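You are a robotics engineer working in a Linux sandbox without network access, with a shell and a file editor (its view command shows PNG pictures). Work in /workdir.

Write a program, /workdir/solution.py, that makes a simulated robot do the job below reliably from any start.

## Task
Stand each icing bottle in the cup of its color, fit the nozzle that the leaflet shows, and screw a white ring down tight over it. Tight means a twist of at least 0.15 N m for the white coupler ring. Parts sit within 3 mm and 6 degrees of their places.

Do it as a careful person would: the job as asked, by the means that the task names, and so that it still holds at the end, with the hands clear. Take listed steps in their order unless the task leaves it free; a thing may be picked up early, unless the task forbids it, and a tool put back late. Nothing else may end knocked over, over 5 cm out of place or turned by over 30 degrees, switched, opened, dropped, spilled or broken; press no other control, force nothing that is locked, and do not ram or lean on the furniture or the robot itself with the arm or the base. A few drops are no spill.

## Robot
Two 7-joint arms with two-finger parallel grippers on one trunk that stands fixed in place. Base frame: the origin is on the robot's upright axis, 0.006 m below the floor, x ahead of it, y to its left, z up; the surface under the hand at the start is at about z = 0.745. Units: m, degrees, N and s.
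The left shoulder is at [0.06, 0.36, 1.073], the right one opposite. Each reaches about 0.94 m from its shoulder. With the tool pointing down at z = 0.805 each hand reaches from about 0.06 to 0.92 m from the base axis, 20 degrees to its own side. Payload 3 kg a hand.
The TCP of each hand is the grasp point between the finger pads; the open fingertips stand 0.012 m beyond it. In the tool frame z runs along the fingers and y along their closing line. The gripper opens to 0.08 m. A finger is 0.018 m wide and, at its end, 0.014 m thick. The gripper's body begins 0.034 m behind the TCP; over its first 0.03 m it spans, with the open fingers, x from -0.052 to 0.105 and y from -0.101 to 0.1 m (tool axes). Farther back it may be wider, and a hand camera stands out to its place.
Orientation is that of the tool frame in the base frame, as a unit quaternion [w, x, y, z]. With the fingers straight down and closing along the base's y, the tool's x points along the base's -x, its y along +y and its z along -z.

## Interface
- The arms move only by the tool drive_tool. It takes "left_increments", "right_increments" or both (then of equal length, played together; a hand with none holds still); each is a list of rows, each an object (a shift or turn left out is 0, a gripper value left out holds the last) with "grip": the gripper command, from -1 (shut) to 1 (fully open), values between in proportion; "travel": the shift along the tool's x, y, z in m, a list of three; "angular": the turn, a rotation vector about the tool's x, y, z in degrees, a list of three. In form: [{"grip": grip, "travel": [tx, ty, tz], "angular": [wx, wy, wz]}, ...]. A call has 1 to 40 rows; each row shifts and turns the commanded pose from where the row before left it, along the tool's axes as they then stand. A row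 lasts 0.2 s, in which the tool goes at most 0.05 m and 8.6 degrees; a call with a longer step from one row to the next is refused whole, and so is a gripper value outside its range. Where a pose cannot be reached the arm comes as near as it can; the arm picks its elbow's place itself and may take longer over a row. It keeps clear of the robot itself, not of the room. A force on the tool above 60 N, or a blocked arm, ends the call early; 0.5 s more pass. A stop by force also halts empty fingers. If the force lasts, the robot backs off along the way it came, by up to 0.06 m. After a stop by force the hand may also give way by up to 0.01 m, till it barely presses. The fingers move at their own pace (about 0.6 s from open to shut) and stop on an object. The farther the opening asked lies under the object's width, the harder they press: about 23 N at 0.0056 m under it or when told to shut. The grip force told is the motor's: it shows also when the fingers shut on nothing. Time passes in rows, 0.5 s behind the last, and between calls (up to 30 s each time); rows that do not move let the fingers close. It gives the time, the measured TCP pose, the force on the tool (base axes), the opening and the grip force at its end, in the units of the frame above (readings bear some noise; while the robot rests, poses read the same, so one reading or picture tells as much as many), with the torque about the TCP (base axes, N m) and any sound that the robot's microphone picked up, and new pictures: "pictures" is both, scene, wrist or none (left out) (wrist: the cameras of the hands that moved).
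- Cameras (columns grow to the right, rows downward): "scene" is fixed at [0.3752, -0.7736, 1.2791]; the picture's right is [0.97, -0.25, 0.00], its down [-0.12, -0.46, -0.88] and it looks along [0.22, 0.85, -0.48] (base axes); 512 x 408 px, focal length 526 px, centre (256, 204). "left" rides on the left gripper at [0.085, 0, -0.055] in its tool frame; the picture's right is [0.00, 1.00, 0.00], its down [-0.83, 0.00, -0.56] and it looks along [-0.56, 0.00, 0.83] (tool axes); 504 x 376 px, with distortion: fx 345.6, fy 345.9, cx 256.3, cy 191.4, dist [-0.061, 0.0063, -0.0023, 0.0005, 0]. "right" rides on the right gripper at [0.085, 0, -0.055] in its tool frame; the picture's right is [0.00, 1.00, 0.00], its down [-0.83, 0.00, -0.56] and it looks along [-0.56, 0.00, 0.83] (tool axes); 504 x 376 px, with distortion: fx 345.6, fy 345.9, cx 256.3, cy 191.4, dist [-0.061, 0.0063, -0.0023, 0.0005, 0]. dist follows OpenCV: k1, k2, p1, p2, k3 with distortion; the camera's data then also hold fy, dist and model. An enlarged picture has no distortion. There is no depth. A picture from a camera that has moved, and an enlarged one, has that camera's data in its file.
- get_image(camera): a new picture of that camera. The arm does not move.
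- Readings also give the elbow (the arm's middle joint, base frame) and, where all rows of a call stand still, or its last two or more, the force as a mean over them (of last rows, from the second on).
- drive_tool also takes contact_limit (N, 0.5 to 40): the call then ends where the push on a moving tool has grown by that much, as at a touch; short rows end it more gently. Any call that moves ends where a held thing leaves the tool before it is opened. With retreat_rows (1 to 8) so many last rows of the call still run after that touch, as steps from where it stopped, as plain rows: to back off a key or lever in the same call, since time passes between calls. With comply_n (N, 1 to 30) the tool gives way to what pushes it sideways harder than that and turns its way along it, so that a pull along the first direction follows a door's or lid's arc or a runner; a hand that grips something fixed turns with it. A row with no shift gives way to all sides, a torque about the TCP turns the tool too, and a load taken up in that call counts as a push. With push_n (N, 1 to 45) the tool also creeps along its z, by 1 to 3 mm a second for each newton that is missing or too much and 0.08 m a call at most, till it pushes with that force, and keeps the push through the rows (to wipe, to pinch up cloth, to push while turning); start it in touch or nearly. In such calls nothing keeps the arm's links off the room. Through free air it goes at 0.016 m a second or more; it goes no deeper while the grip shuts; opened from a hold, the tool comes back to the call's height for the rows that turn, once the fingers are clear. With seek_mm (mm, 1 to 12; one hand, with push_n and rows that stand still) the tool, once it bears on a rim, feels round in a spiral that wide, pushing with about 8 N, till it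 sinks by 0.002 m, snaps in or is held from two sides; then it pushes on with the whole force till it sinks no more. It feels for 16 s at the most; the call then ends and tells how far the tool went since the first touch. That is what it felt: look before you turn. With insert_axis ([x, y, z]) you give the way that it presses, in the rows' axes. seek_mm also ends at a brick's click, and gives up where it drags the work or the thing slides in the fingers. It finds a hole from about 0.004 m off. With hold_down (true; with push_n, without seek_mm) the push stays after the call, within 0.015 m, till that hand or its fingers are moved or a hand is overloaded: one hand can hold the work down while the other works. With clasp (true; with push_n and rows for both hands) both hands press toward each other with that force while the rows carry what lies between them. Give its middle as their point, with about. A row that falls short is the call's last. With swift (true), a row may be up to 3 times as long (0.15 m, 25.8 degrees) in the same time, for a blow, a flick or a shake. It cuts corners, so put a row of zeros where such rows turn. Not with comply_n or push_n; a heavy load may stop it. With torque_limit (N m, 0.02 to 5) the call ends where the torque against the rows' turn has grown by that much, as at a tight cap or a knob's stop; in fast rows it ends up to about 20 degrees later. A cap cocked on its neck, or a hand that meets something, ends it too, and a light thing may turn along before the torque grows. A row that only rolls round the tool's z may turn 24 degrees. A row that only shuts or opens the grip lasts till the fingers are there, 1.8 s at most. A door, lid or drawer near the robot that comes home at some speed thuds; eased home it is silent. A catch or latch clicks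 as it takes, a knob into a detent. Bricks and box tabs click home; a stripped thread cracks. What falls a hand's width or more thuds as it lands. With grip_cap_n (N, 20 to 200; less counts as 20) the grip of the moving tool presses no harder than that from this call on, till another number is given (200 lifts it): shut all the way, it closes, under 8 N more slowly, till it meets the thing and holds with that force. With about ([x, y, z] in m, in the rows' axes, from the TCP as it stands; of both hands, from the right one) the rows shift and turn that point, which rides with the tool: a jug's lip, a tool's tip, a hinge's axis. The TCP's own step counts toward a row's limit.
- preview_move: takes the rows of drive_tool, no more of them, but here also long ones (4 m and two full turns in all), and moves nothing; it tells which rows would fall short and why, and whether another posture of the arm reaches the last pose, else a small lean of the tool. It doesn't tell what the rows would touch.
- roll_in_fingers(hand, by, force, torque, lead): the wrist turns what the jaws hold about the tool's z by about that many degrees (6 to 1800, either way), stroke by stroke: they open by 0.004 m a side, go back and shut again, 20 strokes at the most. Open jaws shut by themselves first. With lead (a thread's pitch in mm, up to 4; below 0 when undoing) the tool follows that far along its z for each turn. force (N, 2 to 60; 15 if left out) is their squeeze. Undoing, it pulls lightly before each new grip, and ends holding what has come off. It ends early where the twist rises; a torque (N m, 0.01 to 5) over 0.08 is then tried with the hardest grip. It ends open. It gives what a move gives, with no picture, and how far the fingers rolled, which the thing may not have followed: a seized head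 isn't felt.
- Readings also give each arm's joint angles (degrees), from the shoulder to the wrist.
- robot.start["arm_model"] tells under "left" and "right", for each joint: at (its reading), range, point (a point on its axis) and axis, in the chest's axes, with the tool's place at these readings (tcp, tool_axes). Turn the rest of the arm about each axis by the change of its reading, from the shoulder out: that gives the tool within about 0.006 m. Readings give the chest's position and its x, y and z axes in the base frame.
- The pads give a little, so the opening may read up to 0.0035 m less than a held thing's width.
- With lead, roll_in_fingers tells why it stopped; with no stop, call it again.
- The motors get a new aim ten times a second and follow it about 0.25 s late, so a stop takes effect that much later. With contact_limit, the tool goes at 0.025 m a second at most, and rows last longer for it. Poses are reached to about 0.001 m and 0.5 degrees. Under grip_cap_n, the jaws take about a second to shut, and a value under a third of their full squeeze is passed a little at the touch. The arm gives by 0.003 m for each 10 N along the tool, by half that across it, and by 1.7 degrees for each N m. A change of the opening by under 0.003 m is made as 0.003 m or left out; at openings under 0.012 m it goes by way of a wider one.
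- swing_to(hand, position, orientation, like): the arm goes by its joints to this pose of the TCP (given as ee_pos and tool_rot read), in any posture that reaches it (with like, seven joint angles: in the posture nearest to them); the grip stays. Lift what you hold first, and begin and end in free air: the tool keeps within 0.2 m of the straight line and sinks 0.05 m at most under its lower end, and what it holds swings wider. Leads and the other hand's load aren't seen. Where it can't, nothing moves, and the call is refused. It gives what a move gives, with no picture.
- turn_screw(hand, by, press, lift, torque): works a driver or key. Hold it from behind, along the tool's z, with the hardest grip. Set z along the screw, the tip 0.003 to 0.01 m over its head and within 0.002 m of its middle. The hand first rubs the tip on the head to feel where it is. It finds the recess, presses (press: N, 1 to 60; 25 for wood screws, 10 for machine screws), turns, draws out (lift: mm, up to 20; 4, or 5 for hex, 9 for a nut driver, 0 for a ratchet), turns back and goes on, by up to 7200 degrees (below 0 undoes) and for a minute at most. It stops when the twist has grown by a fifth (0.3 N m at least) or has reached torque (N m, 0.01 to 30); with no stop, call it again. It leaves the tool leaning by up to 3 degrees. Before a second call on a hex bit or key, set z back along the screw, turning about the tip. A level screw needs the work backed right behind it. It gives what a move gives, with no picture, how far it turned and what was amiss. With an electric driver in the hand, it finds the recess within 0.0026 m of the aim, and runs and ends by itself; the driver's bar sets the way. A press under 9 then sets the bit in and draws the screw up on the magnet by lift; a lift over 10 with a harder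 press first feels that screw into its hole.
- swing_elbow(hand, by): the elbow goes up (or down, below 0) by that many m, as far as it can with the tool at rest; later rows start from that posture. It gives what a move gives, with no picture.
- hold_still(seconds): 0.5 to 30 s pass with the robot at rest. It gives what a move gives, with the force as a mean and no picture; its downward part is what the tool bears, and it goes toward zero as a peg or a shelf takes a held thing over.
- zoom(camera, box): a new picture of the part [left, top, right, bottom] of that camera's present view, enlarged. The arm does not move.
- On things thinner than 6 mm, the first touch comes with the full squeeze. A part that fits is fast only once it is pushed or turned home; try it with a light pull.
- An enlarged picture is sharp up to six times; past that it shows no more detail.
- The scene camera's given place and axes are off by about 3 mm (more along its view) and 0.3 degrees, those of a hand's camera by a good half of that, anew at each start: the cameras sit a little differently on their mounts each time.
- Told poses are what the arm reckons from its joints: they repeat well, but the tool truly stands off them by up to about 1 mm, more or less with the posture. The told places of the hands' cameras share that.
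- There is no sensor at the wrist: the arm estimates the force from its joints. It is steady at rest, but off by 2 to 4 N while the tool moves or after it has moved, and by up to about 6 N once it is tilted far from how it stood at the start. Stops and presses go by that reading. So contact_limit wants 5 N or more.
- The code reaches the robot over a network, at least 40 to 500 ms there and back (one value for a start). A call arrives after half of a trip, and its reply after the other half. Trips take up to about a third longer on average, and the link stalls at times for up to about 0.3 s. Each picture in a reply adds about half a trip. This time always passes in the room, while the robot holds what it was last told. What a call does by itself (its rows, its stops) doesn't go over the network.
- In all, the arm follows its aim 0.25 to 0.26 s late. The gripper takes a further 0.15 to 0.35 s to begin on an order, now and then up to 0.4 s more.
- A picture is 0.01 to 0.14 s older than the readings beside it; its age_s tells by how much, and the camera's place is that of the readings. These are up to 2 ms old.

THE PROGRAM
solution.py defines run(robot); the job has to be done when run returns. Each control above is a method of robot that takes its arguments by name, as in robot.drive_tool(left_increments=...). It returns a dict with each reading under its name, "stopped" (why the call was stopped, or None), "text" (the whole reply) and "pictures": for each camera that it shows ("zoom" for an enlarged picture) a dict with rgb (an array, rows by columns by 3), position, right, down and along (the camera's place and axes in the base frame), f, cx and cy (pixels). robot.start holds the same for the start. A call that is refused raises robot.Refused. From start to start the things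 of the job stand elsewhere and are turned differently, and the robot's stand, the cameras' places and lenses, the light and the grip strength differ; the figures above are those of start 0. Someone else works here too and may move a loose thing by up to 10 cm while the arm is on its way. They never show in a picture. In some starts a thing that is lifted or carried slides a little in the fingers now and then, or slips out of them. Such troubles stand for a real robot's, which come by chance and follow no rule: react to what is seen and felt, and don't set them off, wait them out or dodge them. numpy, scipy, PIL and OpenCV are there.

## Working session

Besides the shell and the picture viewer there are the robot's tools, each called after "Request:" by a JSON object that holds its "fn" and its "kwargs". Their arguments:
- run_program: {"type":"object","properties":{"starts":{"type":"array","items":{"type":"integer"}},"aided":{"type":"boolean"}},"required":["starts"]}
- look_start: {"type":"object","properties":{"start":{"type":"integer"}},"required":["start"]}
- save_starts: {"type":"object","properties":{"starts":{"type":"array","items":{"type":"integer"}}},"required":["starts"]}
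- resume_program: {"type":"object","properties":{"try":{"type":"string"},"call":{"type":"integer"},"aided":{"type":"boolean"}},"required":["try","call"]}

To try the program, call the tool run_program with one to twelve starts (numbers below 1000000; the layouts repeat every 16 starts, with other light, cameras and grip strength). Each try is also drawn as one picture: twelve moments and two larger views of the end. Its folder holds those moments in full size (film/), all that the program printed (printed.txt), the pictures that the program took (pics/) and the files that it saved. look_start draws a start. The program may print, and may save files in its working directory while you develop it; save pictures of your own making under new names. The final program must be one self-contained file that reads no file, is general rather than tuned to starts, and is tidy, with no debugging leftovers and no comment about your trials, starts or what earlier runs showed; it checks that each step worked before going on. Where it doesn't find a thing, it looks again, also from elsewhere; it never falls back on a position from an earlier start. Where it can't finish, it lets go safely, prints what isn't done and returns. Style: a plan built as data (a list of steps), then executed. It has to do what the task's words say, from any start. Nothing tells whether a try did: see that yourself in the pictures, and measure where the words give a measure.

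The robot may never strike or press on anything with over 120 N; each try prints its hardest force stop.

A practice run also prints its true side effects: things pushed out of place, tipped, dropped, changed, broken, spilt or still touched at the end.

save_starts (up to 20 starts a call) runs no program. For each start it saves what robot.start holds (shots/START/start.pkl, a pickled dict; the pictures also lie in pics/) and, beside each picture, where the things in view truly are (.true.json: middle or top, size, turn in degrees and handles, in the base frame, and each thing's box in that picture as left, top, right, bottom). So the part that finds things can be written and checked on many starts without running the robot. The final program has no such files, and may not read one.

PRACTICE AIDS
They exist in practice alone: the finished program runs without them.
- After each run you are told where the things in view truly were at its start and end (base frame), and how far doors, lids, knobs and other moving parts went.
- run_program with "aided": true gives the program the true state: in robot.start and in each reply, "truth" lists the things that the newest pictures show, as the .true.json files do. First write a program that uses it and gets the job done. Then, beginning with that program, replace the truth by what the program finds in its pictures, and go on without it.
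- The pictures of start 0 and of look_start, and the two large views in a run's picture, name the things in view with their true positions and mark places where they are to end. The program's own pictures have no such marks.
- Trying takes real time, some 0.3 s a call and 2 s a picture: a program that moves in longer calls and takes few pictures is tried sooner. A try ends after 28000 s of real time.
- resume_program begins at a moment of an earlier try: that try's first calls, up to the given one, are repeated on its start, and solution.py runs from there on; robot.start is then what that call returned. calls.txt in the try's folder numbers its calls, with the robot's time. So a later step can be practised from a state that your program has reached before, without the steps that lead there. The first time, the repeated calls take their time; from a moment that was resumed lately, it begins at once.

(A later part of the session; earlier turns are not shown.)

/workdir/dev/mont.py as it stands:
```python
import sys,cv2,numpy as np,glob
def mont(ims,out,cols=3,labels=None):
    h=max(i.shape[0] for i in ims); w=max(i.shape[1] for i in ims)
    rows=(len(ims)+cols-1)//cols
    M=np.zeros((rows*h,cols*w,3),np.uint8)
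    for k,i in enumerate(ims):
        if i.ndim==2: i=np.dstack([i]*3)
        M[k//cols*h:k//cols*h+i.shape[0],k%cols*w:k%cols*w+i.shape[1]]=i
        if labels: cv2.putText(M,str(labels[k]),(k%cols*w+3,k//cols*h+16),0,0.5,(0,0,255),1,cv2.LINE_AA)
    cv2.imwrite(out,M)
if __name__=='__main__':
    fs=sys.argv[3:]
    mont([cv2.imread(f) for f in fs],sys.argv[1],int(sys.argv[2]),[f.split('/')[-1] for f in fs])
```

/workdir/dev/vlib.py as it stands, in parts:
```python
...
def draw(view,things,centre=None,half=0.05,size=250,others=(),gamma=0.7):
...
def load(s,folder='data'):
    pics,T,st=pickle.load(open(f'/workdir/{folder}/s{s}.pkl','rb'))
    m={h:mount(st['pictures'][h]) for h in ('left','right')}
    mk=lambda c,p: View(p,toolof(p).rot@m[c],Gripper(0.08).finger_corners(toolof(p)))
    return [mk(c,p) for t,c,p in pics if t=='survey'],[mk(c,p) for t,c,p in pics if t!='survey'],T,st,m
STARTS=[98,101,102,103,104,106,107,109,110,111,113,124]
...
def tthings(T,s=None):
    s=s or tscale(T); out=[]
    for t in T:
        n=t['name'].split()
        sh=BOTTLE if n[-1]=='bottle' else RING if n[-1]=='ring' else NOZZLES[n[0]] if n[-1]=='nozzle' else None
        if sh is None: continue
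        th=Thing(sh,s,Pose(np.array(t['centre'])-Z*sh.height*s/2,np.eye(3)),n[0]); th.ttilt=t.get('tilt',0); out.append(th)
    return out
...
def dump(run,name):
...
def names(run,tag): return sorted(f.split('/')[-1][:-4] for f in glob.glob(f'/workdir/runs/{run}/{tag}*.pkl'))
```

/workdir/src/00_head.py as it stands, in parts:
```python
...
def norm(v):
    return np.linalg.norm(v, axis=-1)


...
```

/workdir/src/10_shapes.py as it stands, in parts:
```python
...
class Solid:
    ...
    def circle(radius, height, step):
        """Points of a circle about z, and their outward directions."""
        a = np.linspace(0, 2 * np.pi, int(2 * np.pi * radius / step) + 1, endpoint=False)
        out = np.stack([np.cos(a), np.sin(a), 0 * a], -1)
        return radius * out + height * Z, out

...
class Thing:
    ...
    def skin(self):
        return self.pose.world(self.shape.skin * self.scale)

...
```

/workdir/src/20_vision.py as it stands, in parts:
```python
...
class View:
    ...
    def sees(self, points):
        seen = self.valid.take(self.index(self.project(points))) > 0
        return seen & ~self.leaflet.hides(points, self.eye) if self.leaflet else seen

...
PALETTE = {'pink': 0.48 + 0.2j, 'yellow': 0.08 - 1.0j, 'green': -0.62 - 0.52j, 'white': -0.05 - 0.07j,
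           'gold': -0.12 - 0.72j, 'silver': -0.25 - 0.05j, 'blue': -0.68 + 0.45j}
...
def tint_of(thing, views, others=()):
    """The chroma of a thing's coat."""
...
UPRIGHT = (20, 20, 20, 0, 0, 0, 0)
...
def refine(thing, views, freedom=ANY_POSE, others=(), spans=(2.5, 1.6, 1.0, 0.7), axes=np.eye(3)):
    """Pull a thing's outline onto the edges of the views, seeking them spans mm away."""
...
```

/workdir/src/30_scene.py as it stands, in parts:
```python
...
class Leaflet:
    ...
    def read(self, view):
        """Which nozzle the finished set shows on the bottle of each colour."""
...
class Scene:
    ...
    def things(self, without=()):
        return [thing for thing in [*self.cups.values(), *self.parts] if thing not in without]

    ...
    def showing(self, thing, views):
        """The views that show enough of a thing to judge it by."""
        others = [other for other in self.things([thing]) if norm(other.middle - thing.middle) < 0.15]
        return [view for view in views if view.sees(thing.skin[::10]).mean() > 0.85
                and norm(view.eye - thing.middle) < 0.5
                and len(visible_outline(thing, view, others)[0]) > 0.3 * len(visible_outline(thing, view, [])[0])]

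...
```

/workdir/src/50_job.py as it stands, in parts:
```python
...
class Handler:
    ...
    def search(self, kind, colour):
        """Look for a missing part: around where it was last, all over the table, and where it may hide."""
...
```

```bash
cd /workdir; cat dev/u1.py; for s in 0 98 16 32 107 109; do echo $s; grep 'LOST\|  pic' runs/022_start$s/log.txt | grep -B1 'LOST' | grep -v '^--' | sed 's/  */ /g' | cut -d' ' -f5- | awk '/^pic/{p=$2;next}{print p,$0}' | grep -v 'err\[ *-\?[0-9][0-9][0-9]*\.' | head -6; done
```

```text
from vlib import *
run,n=sys.argv[1:3]
V,S,d=dump(run,n if n.startswith('upd') else names(run,'upd')[int(n)]); ims=[]
for p in S.parts:
    sh=S.showing(p,V)
    if len(sh)<2: continue
    o=[x for x in S.things([p]) if norm(x.middle-p.middle)<0.15]; f=refine(p,sh,ANY_POSE,o); c=S.confirm(p,sh,o)
    print(p,'->',c,'m %.2f %.2f'%(f.match,c.match),'tilt %.0f'%c.tilt,np.round(tint_of(f,sh,o),2),[round(float(x.contains(c.skin,2*MM).mean()),3) for x in o],(c.middle*1e3).round(1))
    if c.match<0.5: ims+=[draw(v,[p,c],p.middle,0.045,300,o) for v in sh]
if ims: mont(ims,'v.png',4)
0
105 LOST white ring [554.1 21.2 814.4] t1 m0.44 err[ 6.1 -1.8 -1.6]/0
164 LOST blue nozzle [665. -52.2 846.4] t0 m0.57 err[-0. -0.2 3.4]/0
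167 LOST silver nozzle [549.1 23. 839.4] t0 m0.60 err[ -2.9 103. 0.4]/0
98
110 LOST blue nozzle [ 556.6 -155. 838.1] t14 m0.33 err[-0.4 1. 0.1]/0
16
32
107
113 189
113 white ring [711. 6.4 772.4] t98 m0.64
109
68 LOST white ring [648. 125. 827.2] t0 m0.78 err[-1. -1. 9.2]/0
74 LOST white ring [657.1 3.2 759.8] t45 m0.64 err[ 8.1 -122.8 -58.2]/0
117 LOST white ring [639.1 -39.6 828.9] t0 m0.66 err[ 0.1 0.4 10.9]/0
138 LOST white ring [543.6 22.1 808.7] t2 m0.77 err[ 0.6 0.1 -5.3]/0
183 210
183 green bottle [639.8 -40. 784.3] t0 m0.41 err[-0.2 0. -2.7]/0
```

```bash
cd /workdir; grep 'blue nozzle\|  pic' runs/022_start98/log.txt | grep -B1 'blue nozzle' | grep -v '^--' | sed 's/  */ /g' | cut -d' ' -f5- | awk '/^pic/{p=$2;next}{print p,$0}' | head -14 | cut -c1-110; cd dev; python u1.py 022_start98 upd110; cp v.png v1.png; python u1.py 022_start0 upd164; python -c "
import cv2,numpy as np
a=cv2.imread('v1.png');b=cv2.imread('v.png');cv2.imwrite('v.png',np.hstack([a[:300,:600],b[:300,:600]]))"
```

```text
14 has blue nozzle [ 671.8 -115.1 757.9] t0 m0.59 err[ 0.8 -0.1 -2.1]/0
29 seen blue nozzle [ 670.6 -114.4 760.2] t0 m0.64 err[-0.4 0.6 0.2]/0 d [-1.1 0.7 2.3]
31 seen blue nozzle [ 670.4 -114.4 760. ] t0 m0.62 err[-0.6 0.6 -0. ]/0 d [-0.2 -0.1 -0.3]
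36 seen blue nozzle [ 669.9 -114.4 761. ] t0 m0.62 err[-1.1 0.6 1. ]/0 d [-0.6 0. 1. ]
59 seen blue nozzle [ 670.5 -114.9 760.8] t0 m0.68 err[-0.5 0.1 0.8]/0 d [ 0.6 -0.5 -0.1]
61 inhand0 blue nozzle m0.72 d [-0.1 1.5] size 0.993 true off [-0.3 -0.3 1. ] tilt 0
62 inhand1 blue nozzle m0.74 d [ 0.1 -0. ] size 0.996 true off [0.3 0.2 1.8] tilt 1
64 seen blue nozzle [ 557.5 -156.1 839.4] t0 m0.69 err[-0.5 -0.1 1.4]/0 d [-0.1 -0. -0.4]
86 seen blue nozzle [ 557.2 -155.7 839.6] t0 m0.70 err[-0.8 0.3 1.6]/0 d [-0.3 0.3 0.2]
92 seen blue nozzle [ 557.4 -155.4 839.7] t0 m0.69 err[-0.6 0.6 1.7]/0 d [0.2 0.4 0.1]
99 seen blue nozzle [ 557.1 -155.4 837.6] t12 m0.56 err[-0.9 0.6 -0.4]/0 d [-4.2 1.3 -1.7]
101 seen blue nozzle [ 557.1 -155.5 837.5] t12 m0.53 err[-0.9 0.5 -0.5]/0 d [ 0. -0.2 -0.2]
102 SETBACK the fingers missed the blue nozzle
104 seen blue nozzle [ 556.8 -155.9 837.6] t11 m0.44 err[-0.2 0.1 -0.4]/0 d [-0.2 -0.3 0.1]
green bottle -> green bottle m 0.71 0.74 tilt 0 (-0.43-0.37j) [0.0, 0.0, 0.0, 0.0, 0.001, 0.0, 0.0] [ 557.2 -156.3  784.9]
silver nozzle -> silver nozzle m 0.73 0.75 tilt 0 (-0.13-0.01j) [0.0, 0.0, 0.0, 0.0, 0.0, 0.0, 0.0, 0.0, 0.0, 0.0, 0.0] [560.5 -73.8 838.9]
blue nozzle -> blue nozzle m 0.42 0.00 tilt 15 (-0.42+0.36j) [0.0, 0.0, 0.0, 0.134, 0.0, 0.0, 0.024] [ 555.7 -153.8  837. ]
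white ring -> white ring m 0.76 0.78 tilt 0 (-0.08-0.1j) [0.0, 0.0, 0.0, 0.0, 0.0, 0.0, 0.0, 0.0, 0.0, 0.0, 0.0] [559.8 -74.  816.2]
white ring -> white ring m 0.78 0.81 tilt 0 (-0.1-0.08j) [0.0, 0.0, 0.0, 0.0, 0.0, 0.006, 0.0] [ 557.  -156.1  824.2]
green bottle -> green bottle m 0.77 0.77 tilt 0 (-0.41-0.35j) [0.0, 0.0, 0.0, 0.0, 0.0, 0.0] [666.3 -51.8 791.2]
blue nozzle -> silver nozzle m 0.59 0.50 tilt 5 (-0.35+0.26j) [0.0, 0.0, 0.0, 0.0, 0.0, 0.0] [664.8 -52.  847.9]
white ring -> white ring m 0.78 0.77 tilt 0 (-0.1-0.1j) [0.0, 0.0, 0.0, 0.0, 0.0, 0.0] [665.4 -51.9 828.4]
```

View /workdir/dev/v.png

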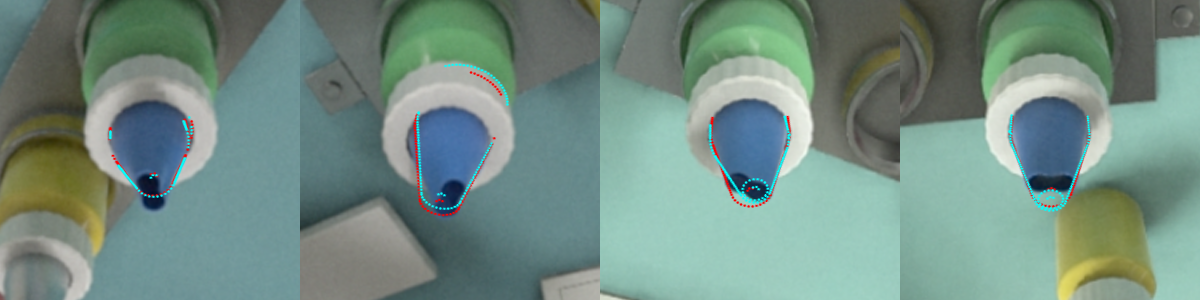

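```bash
cd /workdir; ls -t dev/e*.py | tr '\n' ' '; ls runs | tr '\n' ' '; for r in runs/01[2-9]*; do echo "## $r $(wc -l < $r/printed.txt)"; done | tr '\n' ' '
```

```text
dev/e20.py dev/ed.py dev/e11.py dev/e10.py dev/e9.py dev/e8.py dev/e7.py dev/e6.py dev/e5.py dev/e3b.py dev/e4.py dev/e3.py dev/e2.py dev/e1.py 003_start0 004_start0 005_start0 006_start0 007_start0 007_start16 007_start32 008_start0 009_start48 009_start64 010_start64 011_start64 012_start64 013_start64 014_start48 015_start48 016_start48 017_start48 018_start101 018_start104 018_start106 018_start107 018_start113 018_start124 019_start101 019_start102 019_start103 019_start104 019_start106 019_start107 019_start109 019_start110 019_start111 019_start113 019_start124 019_start98 020_start109 020_start110 020_start98 021_start109 021_start110 022_start0 022_start107 022_start109 022_start16 022_start32 022_start98 023_start107 024_start109 025_start0 ## runs/012_start64 22 ## runs/013_start64 23 ## runs/014_start48 32 ## runs/015_start48 52 ## runs/016_start48 43 ## runs/017_start48 26 ## runs/018_start101 0 ## runs/018_start104 0 ## runs/018_start106 0 ## runs/018_start107 0 ## runs/018_start113 0 ## runs/018_start124 0 ## runs/019_start101 0 ## runs/019_start102 0 ## runs/019_start103 0 ## runs/019_start104 0 ## runs/019_start106 0 ## runs/019_start107 0 ## runs/019_start109 0 ## runs/019_start110 0 ## runs/019_start111 0 ## runs/019_start113 0 ## runs/019_start124 0 ## runs/019_start98 0 
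```

```bash
cd /workdir; for r in 012_start64 013_start64 017_start48; do echo "## $r"; cut -c1-170 runs/$r/printed.txt | sed 's/  */ /g' | head -24; done; tail -30 dev/e9.py | cut -c1-200
```

```text
## 012_start64
0 129.6 [0.6558, 0.0273, 0.8311] j7 114.3 [3.2, 1.5, -0.4] [0.16, -0.25, -0.01] 0.039 [('y', 0.79, -173, 0), ('s', 0.843, 111, 0), ('w', 0.82, -117, 0)]
open 130.8 [0.6544, 0.0274, 0.8322] j7 114.6 [-0.5, 0.4, 0.3] [0.14, -0.01, 0.03] 0.056 [('y', 0.79, -173, 0), ('s', 0.843, 110, 0), ('w', 0.82, -118, 0)]
regrip 136.1 [0.6545, 0.027, 0.8321] j7 -185.5 [-0.5, 0.4, 0.6] [-0.1, 0.01, 0.03] 0.0392 [('y', 0.79, -173, 0), ('s', 0.843, 111, 0), ('w', 0.82, -118, 0)]
press 137.7 [0.6546, 0.027, 0.8321] j7 -185.5 [-0.4, 0.5, 0.7] [-0.11, 0.01, 0.02] 0.0392 [('y', 0.79, -173, 0), ('s', 0.843, 111, 0), ('w', 0.82, -118, 0)]
end 149.0 [0.6542, 0.0276, 0.832] j7 -130.0 [0.5, 0.3, 0.0] [-0.03, 0.07, 0.03] 0.0392 [('y', 0.79, 127, 0), ('s', 0.843, 51, 0), ('w', 0.82, -178, 0)]
 T [-0.05, -0.07, -0.04, 0.06, 0.07, 0.07, 0.1, 0.11, 0.11, 0.08, 0.02, 0.03] 0.041 F 0.6 [55, 55, 55, 55, 55, 55, 56, 55, 55, 55, 55, 55]
press 150.6 [0.6545, 0.0278, 0.832] j7 -130.0 [-3.5, -2.2, 11.6] [-0.12, 0.16, 0.01] 0.0392 [('y', 0.79, 127, 0), ('s', 0.843, 51, 0), ('w', 0.82, -178, 0)]
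end 162.0 [0.6563, 0.0283, 0.8315] j7 -75.4 [-0.9, 1.2, 10.4] [-0.24, -0.03, 0.11] 0.039 [('y', 0.79, 68, 0), ('s', 0.843, -8, 0), ('w', 0.82, 123, 0)]
 T [0.04, 0.12, -0.08, -0.04, -0.03, 0.01, -0.07, 0.03, 0.05, 0.04, 0.05, 0.11] 0.019 F 10.4 [55, 56, 56, 56, 56, 55, 56, 56, 56, 56, 55, 55]
press 163.5 [0.6563, 0.0284, 0.8315] j7 -75.1 [-4.0, 1.0, 20.1] [-0.21, 0.06, 0.02] 0.039 [('y', 0.79, 68, 0), ('s', 0.843, -8, 0), ('w', 0.82, 123, 0)]
end 174.8 [0.6567, 0.0291, 0.8304] j7 -21.1 [-1.2, 0.2, 18.8] [-0.01, 0.14, -0.09] 0.0388 [('y', 0.79, 14, 0), ('s', 0.843, -62, 0), ('w', 0.82, 66, 0)]
 T [0.12, 0.06, 0.16, 0.17, 0.26, 0.38, 0.26, 0.29, 0.16, 0.16, 0.02, -0.09] 0.162 F 17.8 [55, 55, 56, 55, 54, 54, 54, 53, 53, 53, 52, 52]
press 176.3 [0.6567, 0.0291, 0.8303] j7 -21.0 [-1.7, -0.6, 27.2] [-0.07, 0.25, -0.1] 0.0388 [('y', 0.79, 14, 0), ('s', 0.843, -62, 0), ('w', 0.82, 66, 0)]
end 187.9 [0.6585, 0.0285, 0.8302] j7 32.6 [-0.2, -3.0, 26.5] [0.05, 0.06, 0.27] 0.038 [('y', 0.79, -34, 0), ('s', 0.843, -109, 0), ('w', 0.82, 13, 0)]
 T [0.1, 0.13, 0.18, 0.14, 0.2, 0.17, 0.1, 0.04, -0.02, 0.18, 0.2, 0.27] 0.141 F 26.7 [50, 47, 47, 46, 47, 47, 46, 47, 47, 47, 47, 47]
press 189.5 [0.6585, 0.0285, 0.8302] j7 32.7 [-3.5, -5.0, 35.4] [-0.01, 0.15, 0.21] 0.038 [('y', 0.79, -34, 0), ('s', 0.843, -110, 0), ('w', 0.82, 13, 0)]
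 stopped: stopped in row 1 (right hand): the force on the tool passed its limit at 71 N (the readings are from after the stop); the commanded pose is now the measured on
end 201.1 [0.6584, 0.0265, 0.8286] j7 83.7 [-3.2, -4.6, 4.4] [-0.45, 0.27, 0.06] 0.0382 [('y', 0.79, -88, 0), ('s', 0.843, -164, 0), ('w', 0.82, -41, 0)]
 T [0.29, 0.2, 0.34, -0.08, 0.04, 0.12, 0.06, 0.05, 0.03, 0.02, 0.0, 0.06] 0.094 F 12.1 [47, 46, 47, 47, 47, 47, 47, 47, 47, 47, 47, 47]
undo 215.1 [0.6594, 0.0282, 0.8287] j7 43.3 [0.2, 0.1, 3.3] [-0.14, 0.1, 0.0] 0.0382 [('y', 0.79, -43, 0), ('s', 0.843, -119, 0), ('w', 0.82, 4, 0)]
 T [-0.03, -0.01, -0.02, 0.0, 0.0, 0.0, -0.02, -0.1, -0.18, -0.1, -0.1, -0.1, -0.14, -0.12, 0.0] -0.06133333333333333 [47, 47, 47, 47, 47, 47, 47, 47, 47, 47, 47, 47, 4
 
## 013_start64
0 129.6 [0.6558, 0.0273, 0.8311] j7 114.3 [3.2, 1.5, -0.4] [0.16, -0.25, -0.01] 0.039 [('y', 0.79, -173, 0), ('s', 0.843, 111, 0), ('w', 0.82, -117, 0)]
open 130.8 [0.6544, 0.0274, 0.8322] j7 114.6 [-0.5, 0.4, 0.3] [0.14, -0.01, 0.03] 0.056 [('y', 0.79, -173, 0), ('s', 0.843, 110, 0), ('w', 0.82, -118, 0)]
regrip 137.2 [0.6542, 0.0273, 0.8445] j7 -185.9 [-1.2, 0.9, 0.1] [0.08, -0.07, 0.06] 0.028 [('y', 0.79, -173, 0), ('s', 0.843, 110, 0), ('w', 0.82, -118, 0)]
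 stopped: stopped in row 4 (right hand): the force on the tool changed by as much as was asked; the commanded pose now lies on the row's line, as far along as the tool g
touch 138.8 [0.6543, 0.0272, 0.8404] j7 -185.8 [-0.7, 0.8, 1.2] [-0.06, -0.02, 0.14] 0.028 stopped in row 4 (right hand): the force on the tool changed by as much as was 
press 140.3 [0.6544, 0.0273, 0.8403] j7 -185.9 [-2.9, -1.2, 8.6] [-0.05, 0.11, 0.15] 0.028 [('y', 0.79, -173, 0), ('s', 0.843, 110, 0), ('w', 0.82, -118, 0)]
end 154.2 [0.6557, 0.0275, 0.8402] j7 -137.6 [0.7, -1.4, 6.7] [0.02, 0.04, 0.1] 0.028 [('y', 0.79, 178, 0), ('s', 0.843, 102, 0), ('w', 0.82, -126, 0)]
 T [[0.13, 0.12, 0.13], [0.14, 0.09, 0.08], [0.01, -0.01, -0.02], [0.23, 0.1, 0.1]] F 7.6 [56, 56, 56, 55]
press 155.8 [0.6557, 0.0275, 0.8401] j7 -137.6 [-3.9, -4.0, 20.6] [0.0, 0.14, 0.11] 0.028 [('y', 0.79, 178, 0), ('s', 0.843, 102, 0), ('w', 0.82, -126, 0)]
end 169.5 [0.659, 0.025, 0.8406] j7 -89.9 [3.1, -5.9, 19.8] [-0.05, 0.1, -0.03] 0.0282 [('y', 0.79, 161, 1), ('s', 0.843, 85, 1), ('w', 0.82, -152, 1)]
 T [[0.14, -0.04, -0.16], [0.13, -0.06, -0.18], [0.09, -0.09, -0.07], [0.08, 0.0, -0.03]] F 20.2 [50, 49, 49, 47]
press 171.0 [0.6596, 0.0246, 0.8402] j7 -90.0 [-0.9, -10.1, 30.4] [-0.06, 0.23, -0.01] 0.0282 [('y', 0.79, 162, 0), ('s', 0.843, 85, 0), ('w', 0.82, -152, 0)]
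end 184.8 [0.6583, 0.0261, 0.8403] j7 -42.9 [-3.9, -7.0, 28.9] [-0.15, 0.35, -0.2] 0.0284 [('y', 0.79, 157, 0), ('s', 0.843, 40, 0), ('w', 0.82, -156, 0)]
 T [[0.11, 0.08, 0.09], [0.1, 0.02, -0.04], [0.19, 0.02, -0.01], [0.08, -0.07, -0.2]] F 30.4 [47, 47, 47, 47]
press 186.4 [0.6584, 0.0261, 0.8402] j7 -43.0 [-7.9, -10.9, 39.7] [-0.17, 0.48, -0.11] 0.0284 [('y', 0.79, 157, 0), ('s', 0.843, 41, 0), ('w', 0.82, -156, 0)]
end 200.4 [0.6601, 0.0282, 0.8401] j7 4.1 [-0.3, -4.6, 38.1] [-0.02, 0.38, -0.22] 0.028 [('y', 0.79, 152, 0), ('s', 0.843, -8, 0), ('w', 0.82, -161, 0)]
 T [[0.26, 0.08, 0.05], [0.17, 0.02, -0.07], [0.35, 0.09, -0.08], [0.18, 0.01, -0.22]] F 39.0 [47, 46, 47, 47]
press 201.9 [0.6601, 0.0282, 0.8401] j7 4.0 [-3.8, -7.3, 45.1] [-0.05, 0.45, -0.14] 0.028 [('y', 0.79, 152, 0), ('s', 0.843, -8, 0), ('w', 0.82, -161, 0)]
end 215.6 [0.6624, 0.0261, 0.84] j7 51.3 [0.1, -9.4, 46.0] [-0.4, 0.48, -0.08] 0.0284 [('y', 0.79, 130, 0), ('s', 0.843, -32, 0), ('w', 0.82, 177, 0)]
 T [[0.46, 0.1, -0.06], [0.47, 0.03, -0.18], [0.42, 0.16, -0.15], [0.49, 0.03, -0.08]] F 45.1 [47, 47, 46, 46]
hold 217.3 [0.6625, 0.0261, 0.84] j7 51.1 [1.6, -7.6, 45.4] [-0.4, 0.48, -0.1] 0.0284 [('y', 0.79, 130, 0), ('s', 0.843, -31, 0), ('w', 0.82, 177, 0)]
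up 218.9 [0.6539, 0.0276, 0.8418] j7 50.7 [0.7, 1.5, 0.4] [-0.1, 0.15, 0.0] 0.028 [('y', 0.79, 129, 0), ('s', 0.843, -32, 0), ('w', 0.82, 177, 0)]
 
## 017_start48
0 101.0 [0.6549, 0.028, 0.8311] j7 -111.3 [-0.2, 0.4, -0.9] [0.16, 0.06, 0.09] 0.038 [('y', 0.79, 173, 0), ('s', 0.843, 86, 0), ('w', 0.82, -121, 0)] rel 66 off [0. 0. 0
above 104.9 [0.6555, 0.028, 0.845] j7 -111.5 [0.8, 0.9, -0.4] [0.24, 0.15, 0.08] 0.0311 [('y', 0.79, 173, 0), ('s', 0.843, 86, 0), ('w', 0.82, -121, 0)] rel 66 off [0. 0
 stopped: stopped in row 5 (right hand): the force on the tool changed by as much as was asked; the commanded pose now lies on the row's line, as far along as the tool g
touch 106.6 [0.6554, 0.0283, 0.8394] j7 -111.4 [1.0, 1.8, -0.1] [0.03, 0.21, 0.15] 0.0311 stopped in row 5 (right hand): the force on the tool changed by as much as was a
P12 109.0 [0.6555, 0.0285, 0.8393] j7 -111.2 [0.7, 0.2, 11.7] [-0.1, 0.28, 0.13] 0.0313 [('y', 0.79, 173, 0), ('s', 0.843, 86, 0), ('w', 0.82, -121, 0)] rel 66 off [-1.5
 turn 110.0 [0.657, 0.0274, 0.8395] j7 -100.4 [2.3, -0.6, 10.4] [-0.22, 0.12, 0.16] 0.0313 [('y', 0.79, 169, 0), ('s', 0.843, 82, 0), ('w', 0.82, -126, 0)] rel 65 off [
 turn 110.9 [0.6567, 0.0273, 0.8395] j7 -89.4 [2.3, -3.4, 12.0] [-0.11, 0.2, 0.14] 0.0313 [('y', 0.79, 161, 0), ('s', 0.843, 74, 0), ('w', 0.82, -136, 0)] rel 63 off [-
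 turn 111.8 [0.6566, 0.0273, 0.8395] j7 -78.6 [0.1, -2.0, 12.1] [-0.1, 0.11, 0.16] 0.0313 [('y', 0.79, 152, 0), ('s', 0.843, 65, 0), ('w', 0.82, -146, 0)] rel 62 off [-
P20 114.7 [0.6565, 0.0273, 0.8394] j7 -78.4 [1.2, -3.7, 21.8] [-0.2, 0.22, 0.13] 0.0313 [('y', 0.79, 152, 0), ('s', 0.843, 65, 0), ('w', 0.82, -146, 0)] rel 62 off [ -3.
 turn 115.6 [0.656, 0.0271, 0.8393] j7 -67.7 [1.2, -4.3, 21.0] [-0.22, 0.32, 0.06] 0.0313 [('y', 0.79, 144, 0), ('s', 0.843, 57, 0), ('w', 0.82, -158, 0)] rel 58 off [ 
 turn 116.6 [0.6556, 0.0269, 0.8393] j7 -56.9 [1.8, -4.2, 20.7] [-0.33, 0.38, 0.12] 0.0313 [('y', 0.79, 135, 0), ('s', 0.843, 48, 0), ('w', 0.82, -169, 0)] rel 56 off [
 turn 117.5 [0.655, 0.0267, 0.8393] j7 -46.1 [-0.1, -4.8, 20.3] [0.04, 0.24, 0.28] 0.0311 [('y', 0.79, 126, 0), ('s', 0.843, 38, 0), ('w', 0.82, 179, 0)] rel 53 off [ -
P30 120.4 [0.655, 0.0266, 0.8392] j7 -46.0 [0.1, -5.8, 29.8] [0.02, 0.35, 0.24] 0.0311 [('y', 0.79, 126, 0), ('s', 0.843, 38, 0), ('w', 0.82, 179, 0)] rel 53 off [ -4.4 
 turn 121.3 [0.655, 0.0268, 0.8392] j7 -35.2 [-2.7, -5.8, 30.2] [-0.05, 0.43, 0.06] 0.0311 [('y', 0.79, 119, 0), ('s', 0.843, 31, 0), ('w', 0.82, 168, 0)] rel 49 off [ 
 turn 122.3 [0.655, 0.0272, 0.8391] j7 -24.1 [-1.2, -6.6, 30.2] [0.11, 0.2, 0.28] 0.0313 [('y', 0.79, 110, 0), ('s', 0.843, 22, 0), ('w', 0.82, 157, 0)] rel 47 off [ -4
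 turn 123.2 [0.6547, 0.0276, 0.8392] j7 -13.5 [-2.8, -5.5, 31.6] [-0.09, 0.07, 0.18] 0.0313 [('y', 0.79, 99, 0), ('s', 0.843, 12, 0), ('w', 0.82, 146, 0)] rel 47 off [ 
P40 126.1 [0.6546, 0.0276, 0.8391] j7 -13.5 [-1.7, -2.2, 39.8] [-0.09, 0.1, 0.1] 0.0313 [('y', 0.79, 99, 0), ('s', 0.843, 11, 0), ('w', 0.82, 146, 0)] rel 47 off [ -5.6 
 turn 127.0 [0.655, 0.0278, 0.8391] j7 -2.8 [-2.0, -3.3, 39.3] [-0.04, 0.17, 0.17] 0.0313 [('y', 0.79, 88, 0), ('s', 0.843, 0, 0), ('w', 0.82, 134, 0)] rel 46 off [ -5.
 turn 128.0 [0.655, 0.028, 0.8392] j7 8.2 [-1.6, -3.4, 39.1] [-0.01, -0.07, 0.26] 0.0313 [('y', 0.79, 76, 0), ('s', 0.843, -11, 0), ('w', 0.82, 123, 0)] rel 47 off [ -5
 turn 128.9 [0.6557, 0.028, 0.8391] j7 19.0 [1.7, -0.6, 37.0] [-0.28, 0.09, 0.3] 0.0313 [('y', 0.79, 65, 0), ('s', 0.843, -23, 0), ('w', 0.82, 111, 0)] rel 46 off [ -5.
P50 130.3 [0.6556, 0.0279, 0.839] j7 19.2 [-0.3, -1.7, 49.1] [-0.45, 0.12, 0.26] 0.0313 [('y', 0.79, 64, 0), ('s', 0.843, -23, 0), ('w', 0.82, 111, 0)] rel 47 off [ -6.9
 turn 131.2 [0.6559, 0.0278, 0.8391] j7 30.0 [0.4, -1.6, 48.4] [-0.53, 0.14, 0.2] 0.0313 [('y', 0.79, 53, 0), ('s', 0.843, -34, 0), ('w', 0.82, 99, 0)] rel 46 off [ -6.
 turn 132.2 [0.6561, 0.0274, 0.8392] j7 40.6 [3.6, 0.0, 47.9] [-0.69, 0.23, 0.2] 0.0313 [('y', 0.79, 41, 0), ('s', 0.843, -46, 0), ('w', 0.82, 88, 0)] rel 47 off [ -6.9
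 turn 133.2 [0.6562, 0.0273, 0.8393] j7 51.2 [2.1, -2.0, 49.6] [-0.59, 0.47, 0.35] 0.0313 [('y', 0.79, 29, 0), ('s', 0.843, -57, 0), ('w', 0.82, 76, 0)] rel 47 off [ -6
def run(robot):
    x=X(robot); h='right'; s=Scr(x,h,[0.655,0.0275]); Z=0.7453; S=0.954
    s.st('0'); x.grip(h,0.056)
    p,R=x.pose(h); yaw=np.degrees(np.arctan2(-R[1,0],-R[0,0])); print(yaw)
    s.turn((yaw-(186.3+18)+180)%360-180,24); x.grip(h,0); s.st('ready')
    az=6.3; th=48; u=Rz(az)@[1,0,0]; RL=Rz(az)@Ry(th-90)@DOWN
    c=np.array([0.655,0.0275,Z+0.0223*S+0.012]); rad=0.025*S+0.0147
    def sh(t): x.show('left',t); print('    ',x.last['left_joint angles'],x.last['left_elbow'],x.last['right_elbow']); x.extra()
    x.move('left',c-u*(rad+0.08)+[0,0.1,0.15],RL); sh('a')
    x.grip('left',0)
    x.move('left',c-u*(rad+0.06)+[0,0,0.06],RL); sh('b')
    x.move('left',c-u*(rad+0.03)+[0,0,0.01],RL,step=0.02); sh('c')
    x.move('left',c-u*(rad+0.01),RL,step=0.01); sh('d')
    x.pic('scene','s',[130,100,340,280])
    x.move('left',c-u*(rad-0.01),RL,step=0.002,contact_limit=8); sh('e'); s.st('e')
    x.drive('left',[{'travel':(RL.T@u*0.002).tolist()}]*2); sh('f'); s.st('f')
    x.pic('scene','s',[130,100,340,280]); x.pic('scene'); x.pic('left')
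    for i in range(9):
        s.turn(4); s.st('t'); x.extra(); print('    L',x.last['left_contact_force'])
    print(' '*3000)
```

```bash
cd /workdir; python3 - <<'E'
import re,glob
for f in sorted(glob.glob('runs/022*/log.txt')):
    L=open(f).read().split('\n'); out=[]
    for i,l in enumerate(L):
        if '== tighten' in l:
            if out: print(*out)
            out=[f[9:-8],l.split()[-1],l.split()[0]]
        m=re.search(r'turn sunk (\S+) z \S+ F \[(.*?)\] off \[(.*?)\]',l)
        if m:
            F=[float(x) for x in m[2].split()]; o=[float(x) for x in m[3].split()]
            tz=lambda k: float(re.search(r'Tz (\S+)',L[k])[1]) if 'Tz' in L[k] else 9
            if F[2]<25: out.append('%s/%.0f(%.2f)'%(m[1],(o[0]**2+o[1]**2)**.5,tz(i-1)-tz(i+2)))
            else: out.append('| %s F%.0f off%.0f T%.2f after %.2f %.2f'%(L[i-1].split()[4],F[2],(o[0]**2+o[1]**2)**.5,tz(i-1),tz(i+2),tz(i+3)))
    print(*out)
E
grep -h -B1 'passed its limit' runs/022_start109/log.txt | grep drive | cut -c1-100 | head -8
```

```text
start0 pink 347 2.4/0(0.20) 2.0/0(0.25) 2.3/0(0.27) 0.4/2(0.15) | l F38 off10 T0.60 after -0.12 -0.12
start0 yellow 449 1.6/1(-0.14) 1.7/1(0.04) 1.5/2(-0.03) -0.1/4(0.07) | r F34 off2 T0.50 after -0.01 -0.03
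start0 yellow 517 -0.8/3(0.11) | r F33 off1 T0.16 after 0.14 0.53 | r F52 off11 T0.53 after 0.02 0.03
start107 pink 809 2.5/1(0.29) 2.3/1(-0.08) 2.4/1(0.02) 0.6/1(0.08) | l F34 off1 T0.17 after -0.21 -0.22
start107 pink 880 0.0/1(0.01) | l F32 off1 T0.19 after 0.14 0.41 | l F51 off1 T0.41 after -0.37 -0.37
start107 yellow 965 2.6/0(0.03) 3.2/1(0.12) 2.7/3(-0.04) 0.6/2(0.04) | r F33 off2 T0.57 after 0.00 0.08
start109 pink 275 1.9/1(0.08) 2.0/1(0.00) 2.0/1(0.07) 1.8/1(0.07) 0.7/2(0.02) | l F38 off2 T0.25 after 0.22 0.44 | l F52 off3 T0.44 after 0.03 0.02
start109 pink 447 -0.3/2(0.05) | l F36 off1 T0.28 after 0.46 9.00 | l F48 off2 T0.46 after 0.02 0.03
start109 yellow 517 1.8/2(0.08) 2.2/1(0.17) 2.0/0(0.10) 2.2/1(0.03) 0.6/2(0.02) | l F35 off1 T0.36 after 0.24 0.61 | l F50 off0 T0.61 after 0.05 0.07
start109 yellow 621 -1.2/1(0.22) | l F35 off2 T0.36 after 0.24 0.05
start109 yellow 650 -0.3/1(0.13) | l F34 off1 T0.30 after 0.22 0.55 | l F48 off1 T0.55 after 0.09 0.07
start109 green 713 2.2/1(-0.13) 2.0/1(0.00) 2.2/1(0.18) 2.0/1(0.13) 0.9/1(-0.06) | r F30 off1 T0.18 after 0.08 0.37 | r F52 off2 T0.37 after 0.08 0.10
start16 pink 569 2.2/1(-0.11) 2.5/2(0.19) 2.0/0(0.12) 0.7/3(0.36) | l F38 off2 T0.29 after -0.24 -0.23
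start16 yellow 662 2.2/1(0.00) 2.2/0(0.01) 2.4/2(-0.05) 0.4/5(0.30) | r F33 off1 T0.38 after 0.02 0.02
start16 yellow 732 -0.4/4(0.01) | r F32 off1 T0.19 after 0.12 0.53 | r F50 off4 T0.53 after 0.06 0.05
start16 green 798 2.0/1(0.08) 2.3/1(0.08) 2.3/1(0.08) 0.5/1(0.15) | r F34 off1 T0.20 after 0.10 0.49 | r F51 off3 T0.49 after -0.04 -0.06
start16 green 896 -0.3/3(0.32) | l F33 off3 T0.23 after -0.21 -0.24
start32 pink 447 2.1/1(0.05) 2.1/2(0.06) 2.0/1(0.11) 0.5/1(0.10) | l F34 off1 T0.05 after 0.01 0.15 | l F51 off1 T0.15 after -0.21 -0.21
start32 yellow 547 2.3/1(-0.01) 2.1/0(-0.01) 2.3/1(0.01) 0.6/2(0.21) | r F33 off0 T0.14 after 0.20 0.36 | r F48 off1 T0.36 after -0.04 -0.05
start32 yellow 612 0.0/0(0.16) | r F33 off1 T0.11 after 0.01 0.21 | r F44 off0 T0.21 after 0.13 0.13
start32 green 689 2.2/2(0.11) 2.2/2(0.33) 2.4/1(0.00) 0.5/2(0.02) | r F36 off1 T0.31 after 0.25 0.33 | r F51 off2 T0.33 after -0.05 -0.05
start32 green 755 0.0/1(0.19) | r F35 off0 T0.26 after 0.22 0.36 | r F46 off1 T0.36 after 0.03 0.02
start98 pink 293 2.6/1(0.26) 2.7/1(0.21) 2.1/0(0.13) 1.3/2(0.14) | r F35 off1 T0.23 after -0.32 -0.32
start98 yellow 411 2.2/0(0.12) 2.2/1(0.12) 2.2/1(0.29) 0.7/4(0.52) | r F35 off0 T0.04 after 0.37 9.00 | r F51 off1 T0.37 after -0.28 -0.26
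start98 yellow 483 0.1/1(0.17) | r F37 off0 T0.43 after -0.18 -0.18
 646 1071.5    44     drive l 2  [0.6417, 0.0421, 0.8367] F [-3.3, 1.1, 47.1] Tz 0.24 w 0.0319 j [36
 647 1074.2    44     drive l 11  [0.6378, 0.0439, 0.8373] F [-2.4, 0.2, 4.5] Tz 0.05 w 0.0317 j [28
 862 1459.8    58     drive r 3  [0.5348, 0.0148, 0.9149] F [-0.4, -2.0, -1.1] Tz 0.14 w 0.0403 j [3
 863 1461.5    58     drive r 3  [0.5445, 0.0233, 0.8229] F [-0.8, -2.0, 0.6] Tz 0.01 w 0.0398 j [36
 865 1464.0    58     drive r 1  [0.5427, 0.022, 0.8219] F [6.1, 4.7, 47.4] Tz 0.02 w 0.0396 j [36, 
 866 1465.0    58     drive r 1  [0.5434, 0.0218, 0.8227] F [-0.6, -2.5, 0.4] Tz 0.14 w 0.0396 j [36
```

```bash
cd /workdir; cat dev/ed.py dev/p1.py; cat > dev/t1.py <<'E'
from vlib import *
import collections
T=collections.defaultdict(list)
for run in sorted(x.split('/')[-1] for x in glob.glob('/workdir/runs/02[12]_*')):
    for n in names(run,'upd')[:24:2]:
        V,S,d=dump(run,n)
        for p in S.parts:
            sh=S.showing(p,V)
            if len(sh)<2 or p.match<0.55 or p.tilt>5: continue
            T[p.kind,p.colour,run[4:]].append(tint_of(p,sh,S.things([p])))
last=None
for k in sorted(T):
    a=np.array(T[k])
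    if k[:2]!=last: print(); print(*k[:2],end=': '); last=k[:2]
    print('%s %.2f%+.2f(%.2f)'%(k[2][5:],a.mean().real,a.mean().imag,abs(a-a.mean()).max()),end='; ')
E
cd dev; time python t1.py
```

```text
import glob
def sub(a,b,n=1):
    fs=[f for f in sorted(glob.glob('/workdir/src/*.py')) if a in open(f).read()]
    c=sum(open(f).read().count(a) for f in fs); assert c==n,(c,a)
    for f in fs:
        s=open(f).read(); open(f,'w').write(s.replace(a,b))
def between(a,b,new):
    fs=[f for f in sorted(glob.glob('/workdir/src/*.py')) if a in open(f).read()]; assert len(fs)==1,(fs,a)
    s=open(fs[0]).read(); assert s.count(a)==1,a; i=s.index(a); j=s.index(b,i+1) if b else len(s)
    open(fs[0],'w').write(s[:i]+new+s[j:])
from vlib import *
for s in [int(a) for a in sys.argv[1:]] or STARTS:
    V,L,T,st,m=load(s); S=Scene(V); S.discover(V); A=arms_of(st); o=[]
    for i,p in enumerate(sorted(S.parts,key=lambda p:p.kind)):
        icing={'gold':'pink','silver':'yellow','blue':'green','white':ICINGS[i%3]}.get(p.colour,p.colour)
        seat=replace(p,pose=Pose(S.cups[icing].station(SEATS.get(p.kind,0)),np.eye(3))); t0=time.time()
        h=Transfer(S,A,p,seat,seat.middle).picking_up(); t1=time.time()
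        n=[len(Room(S).viewpoints(a,p.middle,0.18,2,range(0,360,30))) for a in A]
        o.append('%s %s %.1fs v%d%d %.1fs'%(str(p)[0]+p.kind[0],hs(h),t1-t0,*n,time.time()-t1))
        p.pose=seat.pose
    print(s,' | '.join(o))

bottle green: 0 -0.58-0.38(0.03); 109 -0.44-0.55(0.12); 110 -0.48-0.35(0.04); 16 -0.46-0.45(0.06); 32 -0.62-0.42(0.00); 98 -0.50-0.39(0.08); 
bottle pink: 0 0.37+0.08(0.04); 107 0.30+0.07(0.07); 109 0.30+0.08(0.73); 110 0.36+0.16(0.02); 16 0.21+0.03(0.55); 32 0.42+0.11(0.08); 98 0.38+0.11(0.06); 
bottle yellow: 0 0.01-0.75(0.15); 109 0.13-0.86(0.14); 110 0.02-0.70(0.21); 16 0.04-0.75(0.07); 32 -0.02-0.78(0.82); 98 0.06-0.77(0.02); 
nozzle blue: 0 -0.59+0.32(0.03); 109 -0.60+0.39(0.11); 110 -0.40+0.15(0.25); 16 -0.54+0.32(0.02); 32 -0.65+0.33(0.09); 98 -0.58+0.40(0.08); 
nozzle gold: 0 -0.13-0.74(0.23); 109 -0.01-0.87(0.14); 110 -0.16-0.61(0.10); 16 -0.19-0.73(0.22); 32 -0.13-0.85(0.06); 98 0.01-0.72(0.00); 
nozzle silver: 0 -0.26-0.05(0.13); 109 -0.18-0.09(0.15); 110 -0.26+0.00(0.01); 98 -0.17-0.02(0.10); 
ring white: 0 -0.14-0.11(0.23); 109 -0.04-0.13(0.12); 110 -0.14-0.06(0.00); 16 -0.10-0.14(0.02); 32 -0.04-0.08(0.09); 98 -0.07-0.07(0.08); 
real	0m10.249s
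user	0m10.418s
sys	0m0.268s
```

```bash
cd /workdir; cat > dev/t2.py <<'E'
from vlib import *
import collections
T=collections.defaultdict(list); ims=[]
for s in STARTS:
    V,L,Tr,st,m=load(s); P=tthings(Tr)
    for p in P:
        if p.ttilt>5: continue
        for W in (V,L):
            sh=[v for v in W if v.sees(p.skin[::10]).all() and norm(v.eye-p.middle)<0.6]
            if sh: T[p.colour].append((tint_of(refine(p,sh,UPRIGHT),sh,[o for o in P if o is not p]),s))
for run in sorted(x.split('/')[-1] for x in glob.glob('/workdir/runs/02[12]_*')):
    for n in names(run,'upd')[:36]:
        V,S,d=dump(run,n)
        for p in S.parts:
            if p.kind!='nozzle': continue
            sh=S.showing(p,V)
            if len(sh)<2 or p.tilt>5: continue
            f=refine(p,sh,UPRIGHT,S.things([p]))
            if f.match>0.45:
                t=tint_of(f,sh,S.things([p])); T[p.colour].append((t,int(run[9:])))
                if p.colour=='blue' and t.imag-t.real<0.7: ims.append(draw(sh[0],[f],p.middle,0.035,160)); print(run,n,np.round(t,2),round(f.match,2))
im=np.full((500,500,3),255,np.uint8); C={'blue':(255,0,0),'silver':(120,120,120),'gold':(0,120,160),'pink':(180,100,255),'yellow':(0,220,220),'green':(0,200,0),'white':(0,0,0)}
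px=lambda t:(int(280+t.real*270),int(170-t.imag*270))
for c in T:
    for t,s in T[c]: cv2.circle(im,px(t),2,C[c],-1)
    cv2.drawMarker(im,px(PALETTE[c]),(0,0,255),0,12); print(c,np.round(np.median([t.real for t,s in T[c]]),2),np.round(np.median([t.imag for t,s in T[c]]),2))
if ims: mont(ims[:6],'v.png',2); b=cv2.imread('v.png'); im=np.hstack([im,np.pad(b,((0,500-len(b)),(0,0),(0,0)))])
cv2.imwrite('v.png',im)
E
cd dev; time python t2.py
```

```text
022_start0 upd096 (-0.44+0.21j) 0.72
022_start109 upd115 (-0.4+0.29j) 0.57
022_start109 upd124 (-0.35+0.33j) 0.47
022_start98 upd099 (-0.36+0.31j) 0.5
pink 0.32 0.15
gold -0.12 -0.77
yellow 0.02 -0.82
silver -0.2 -0.05
green -0.61 -0.42
blue -0.59 0.34
white -0.11 -0.05
real	0m40.667s
user	0m40.768s
sys	0m0.845s
```

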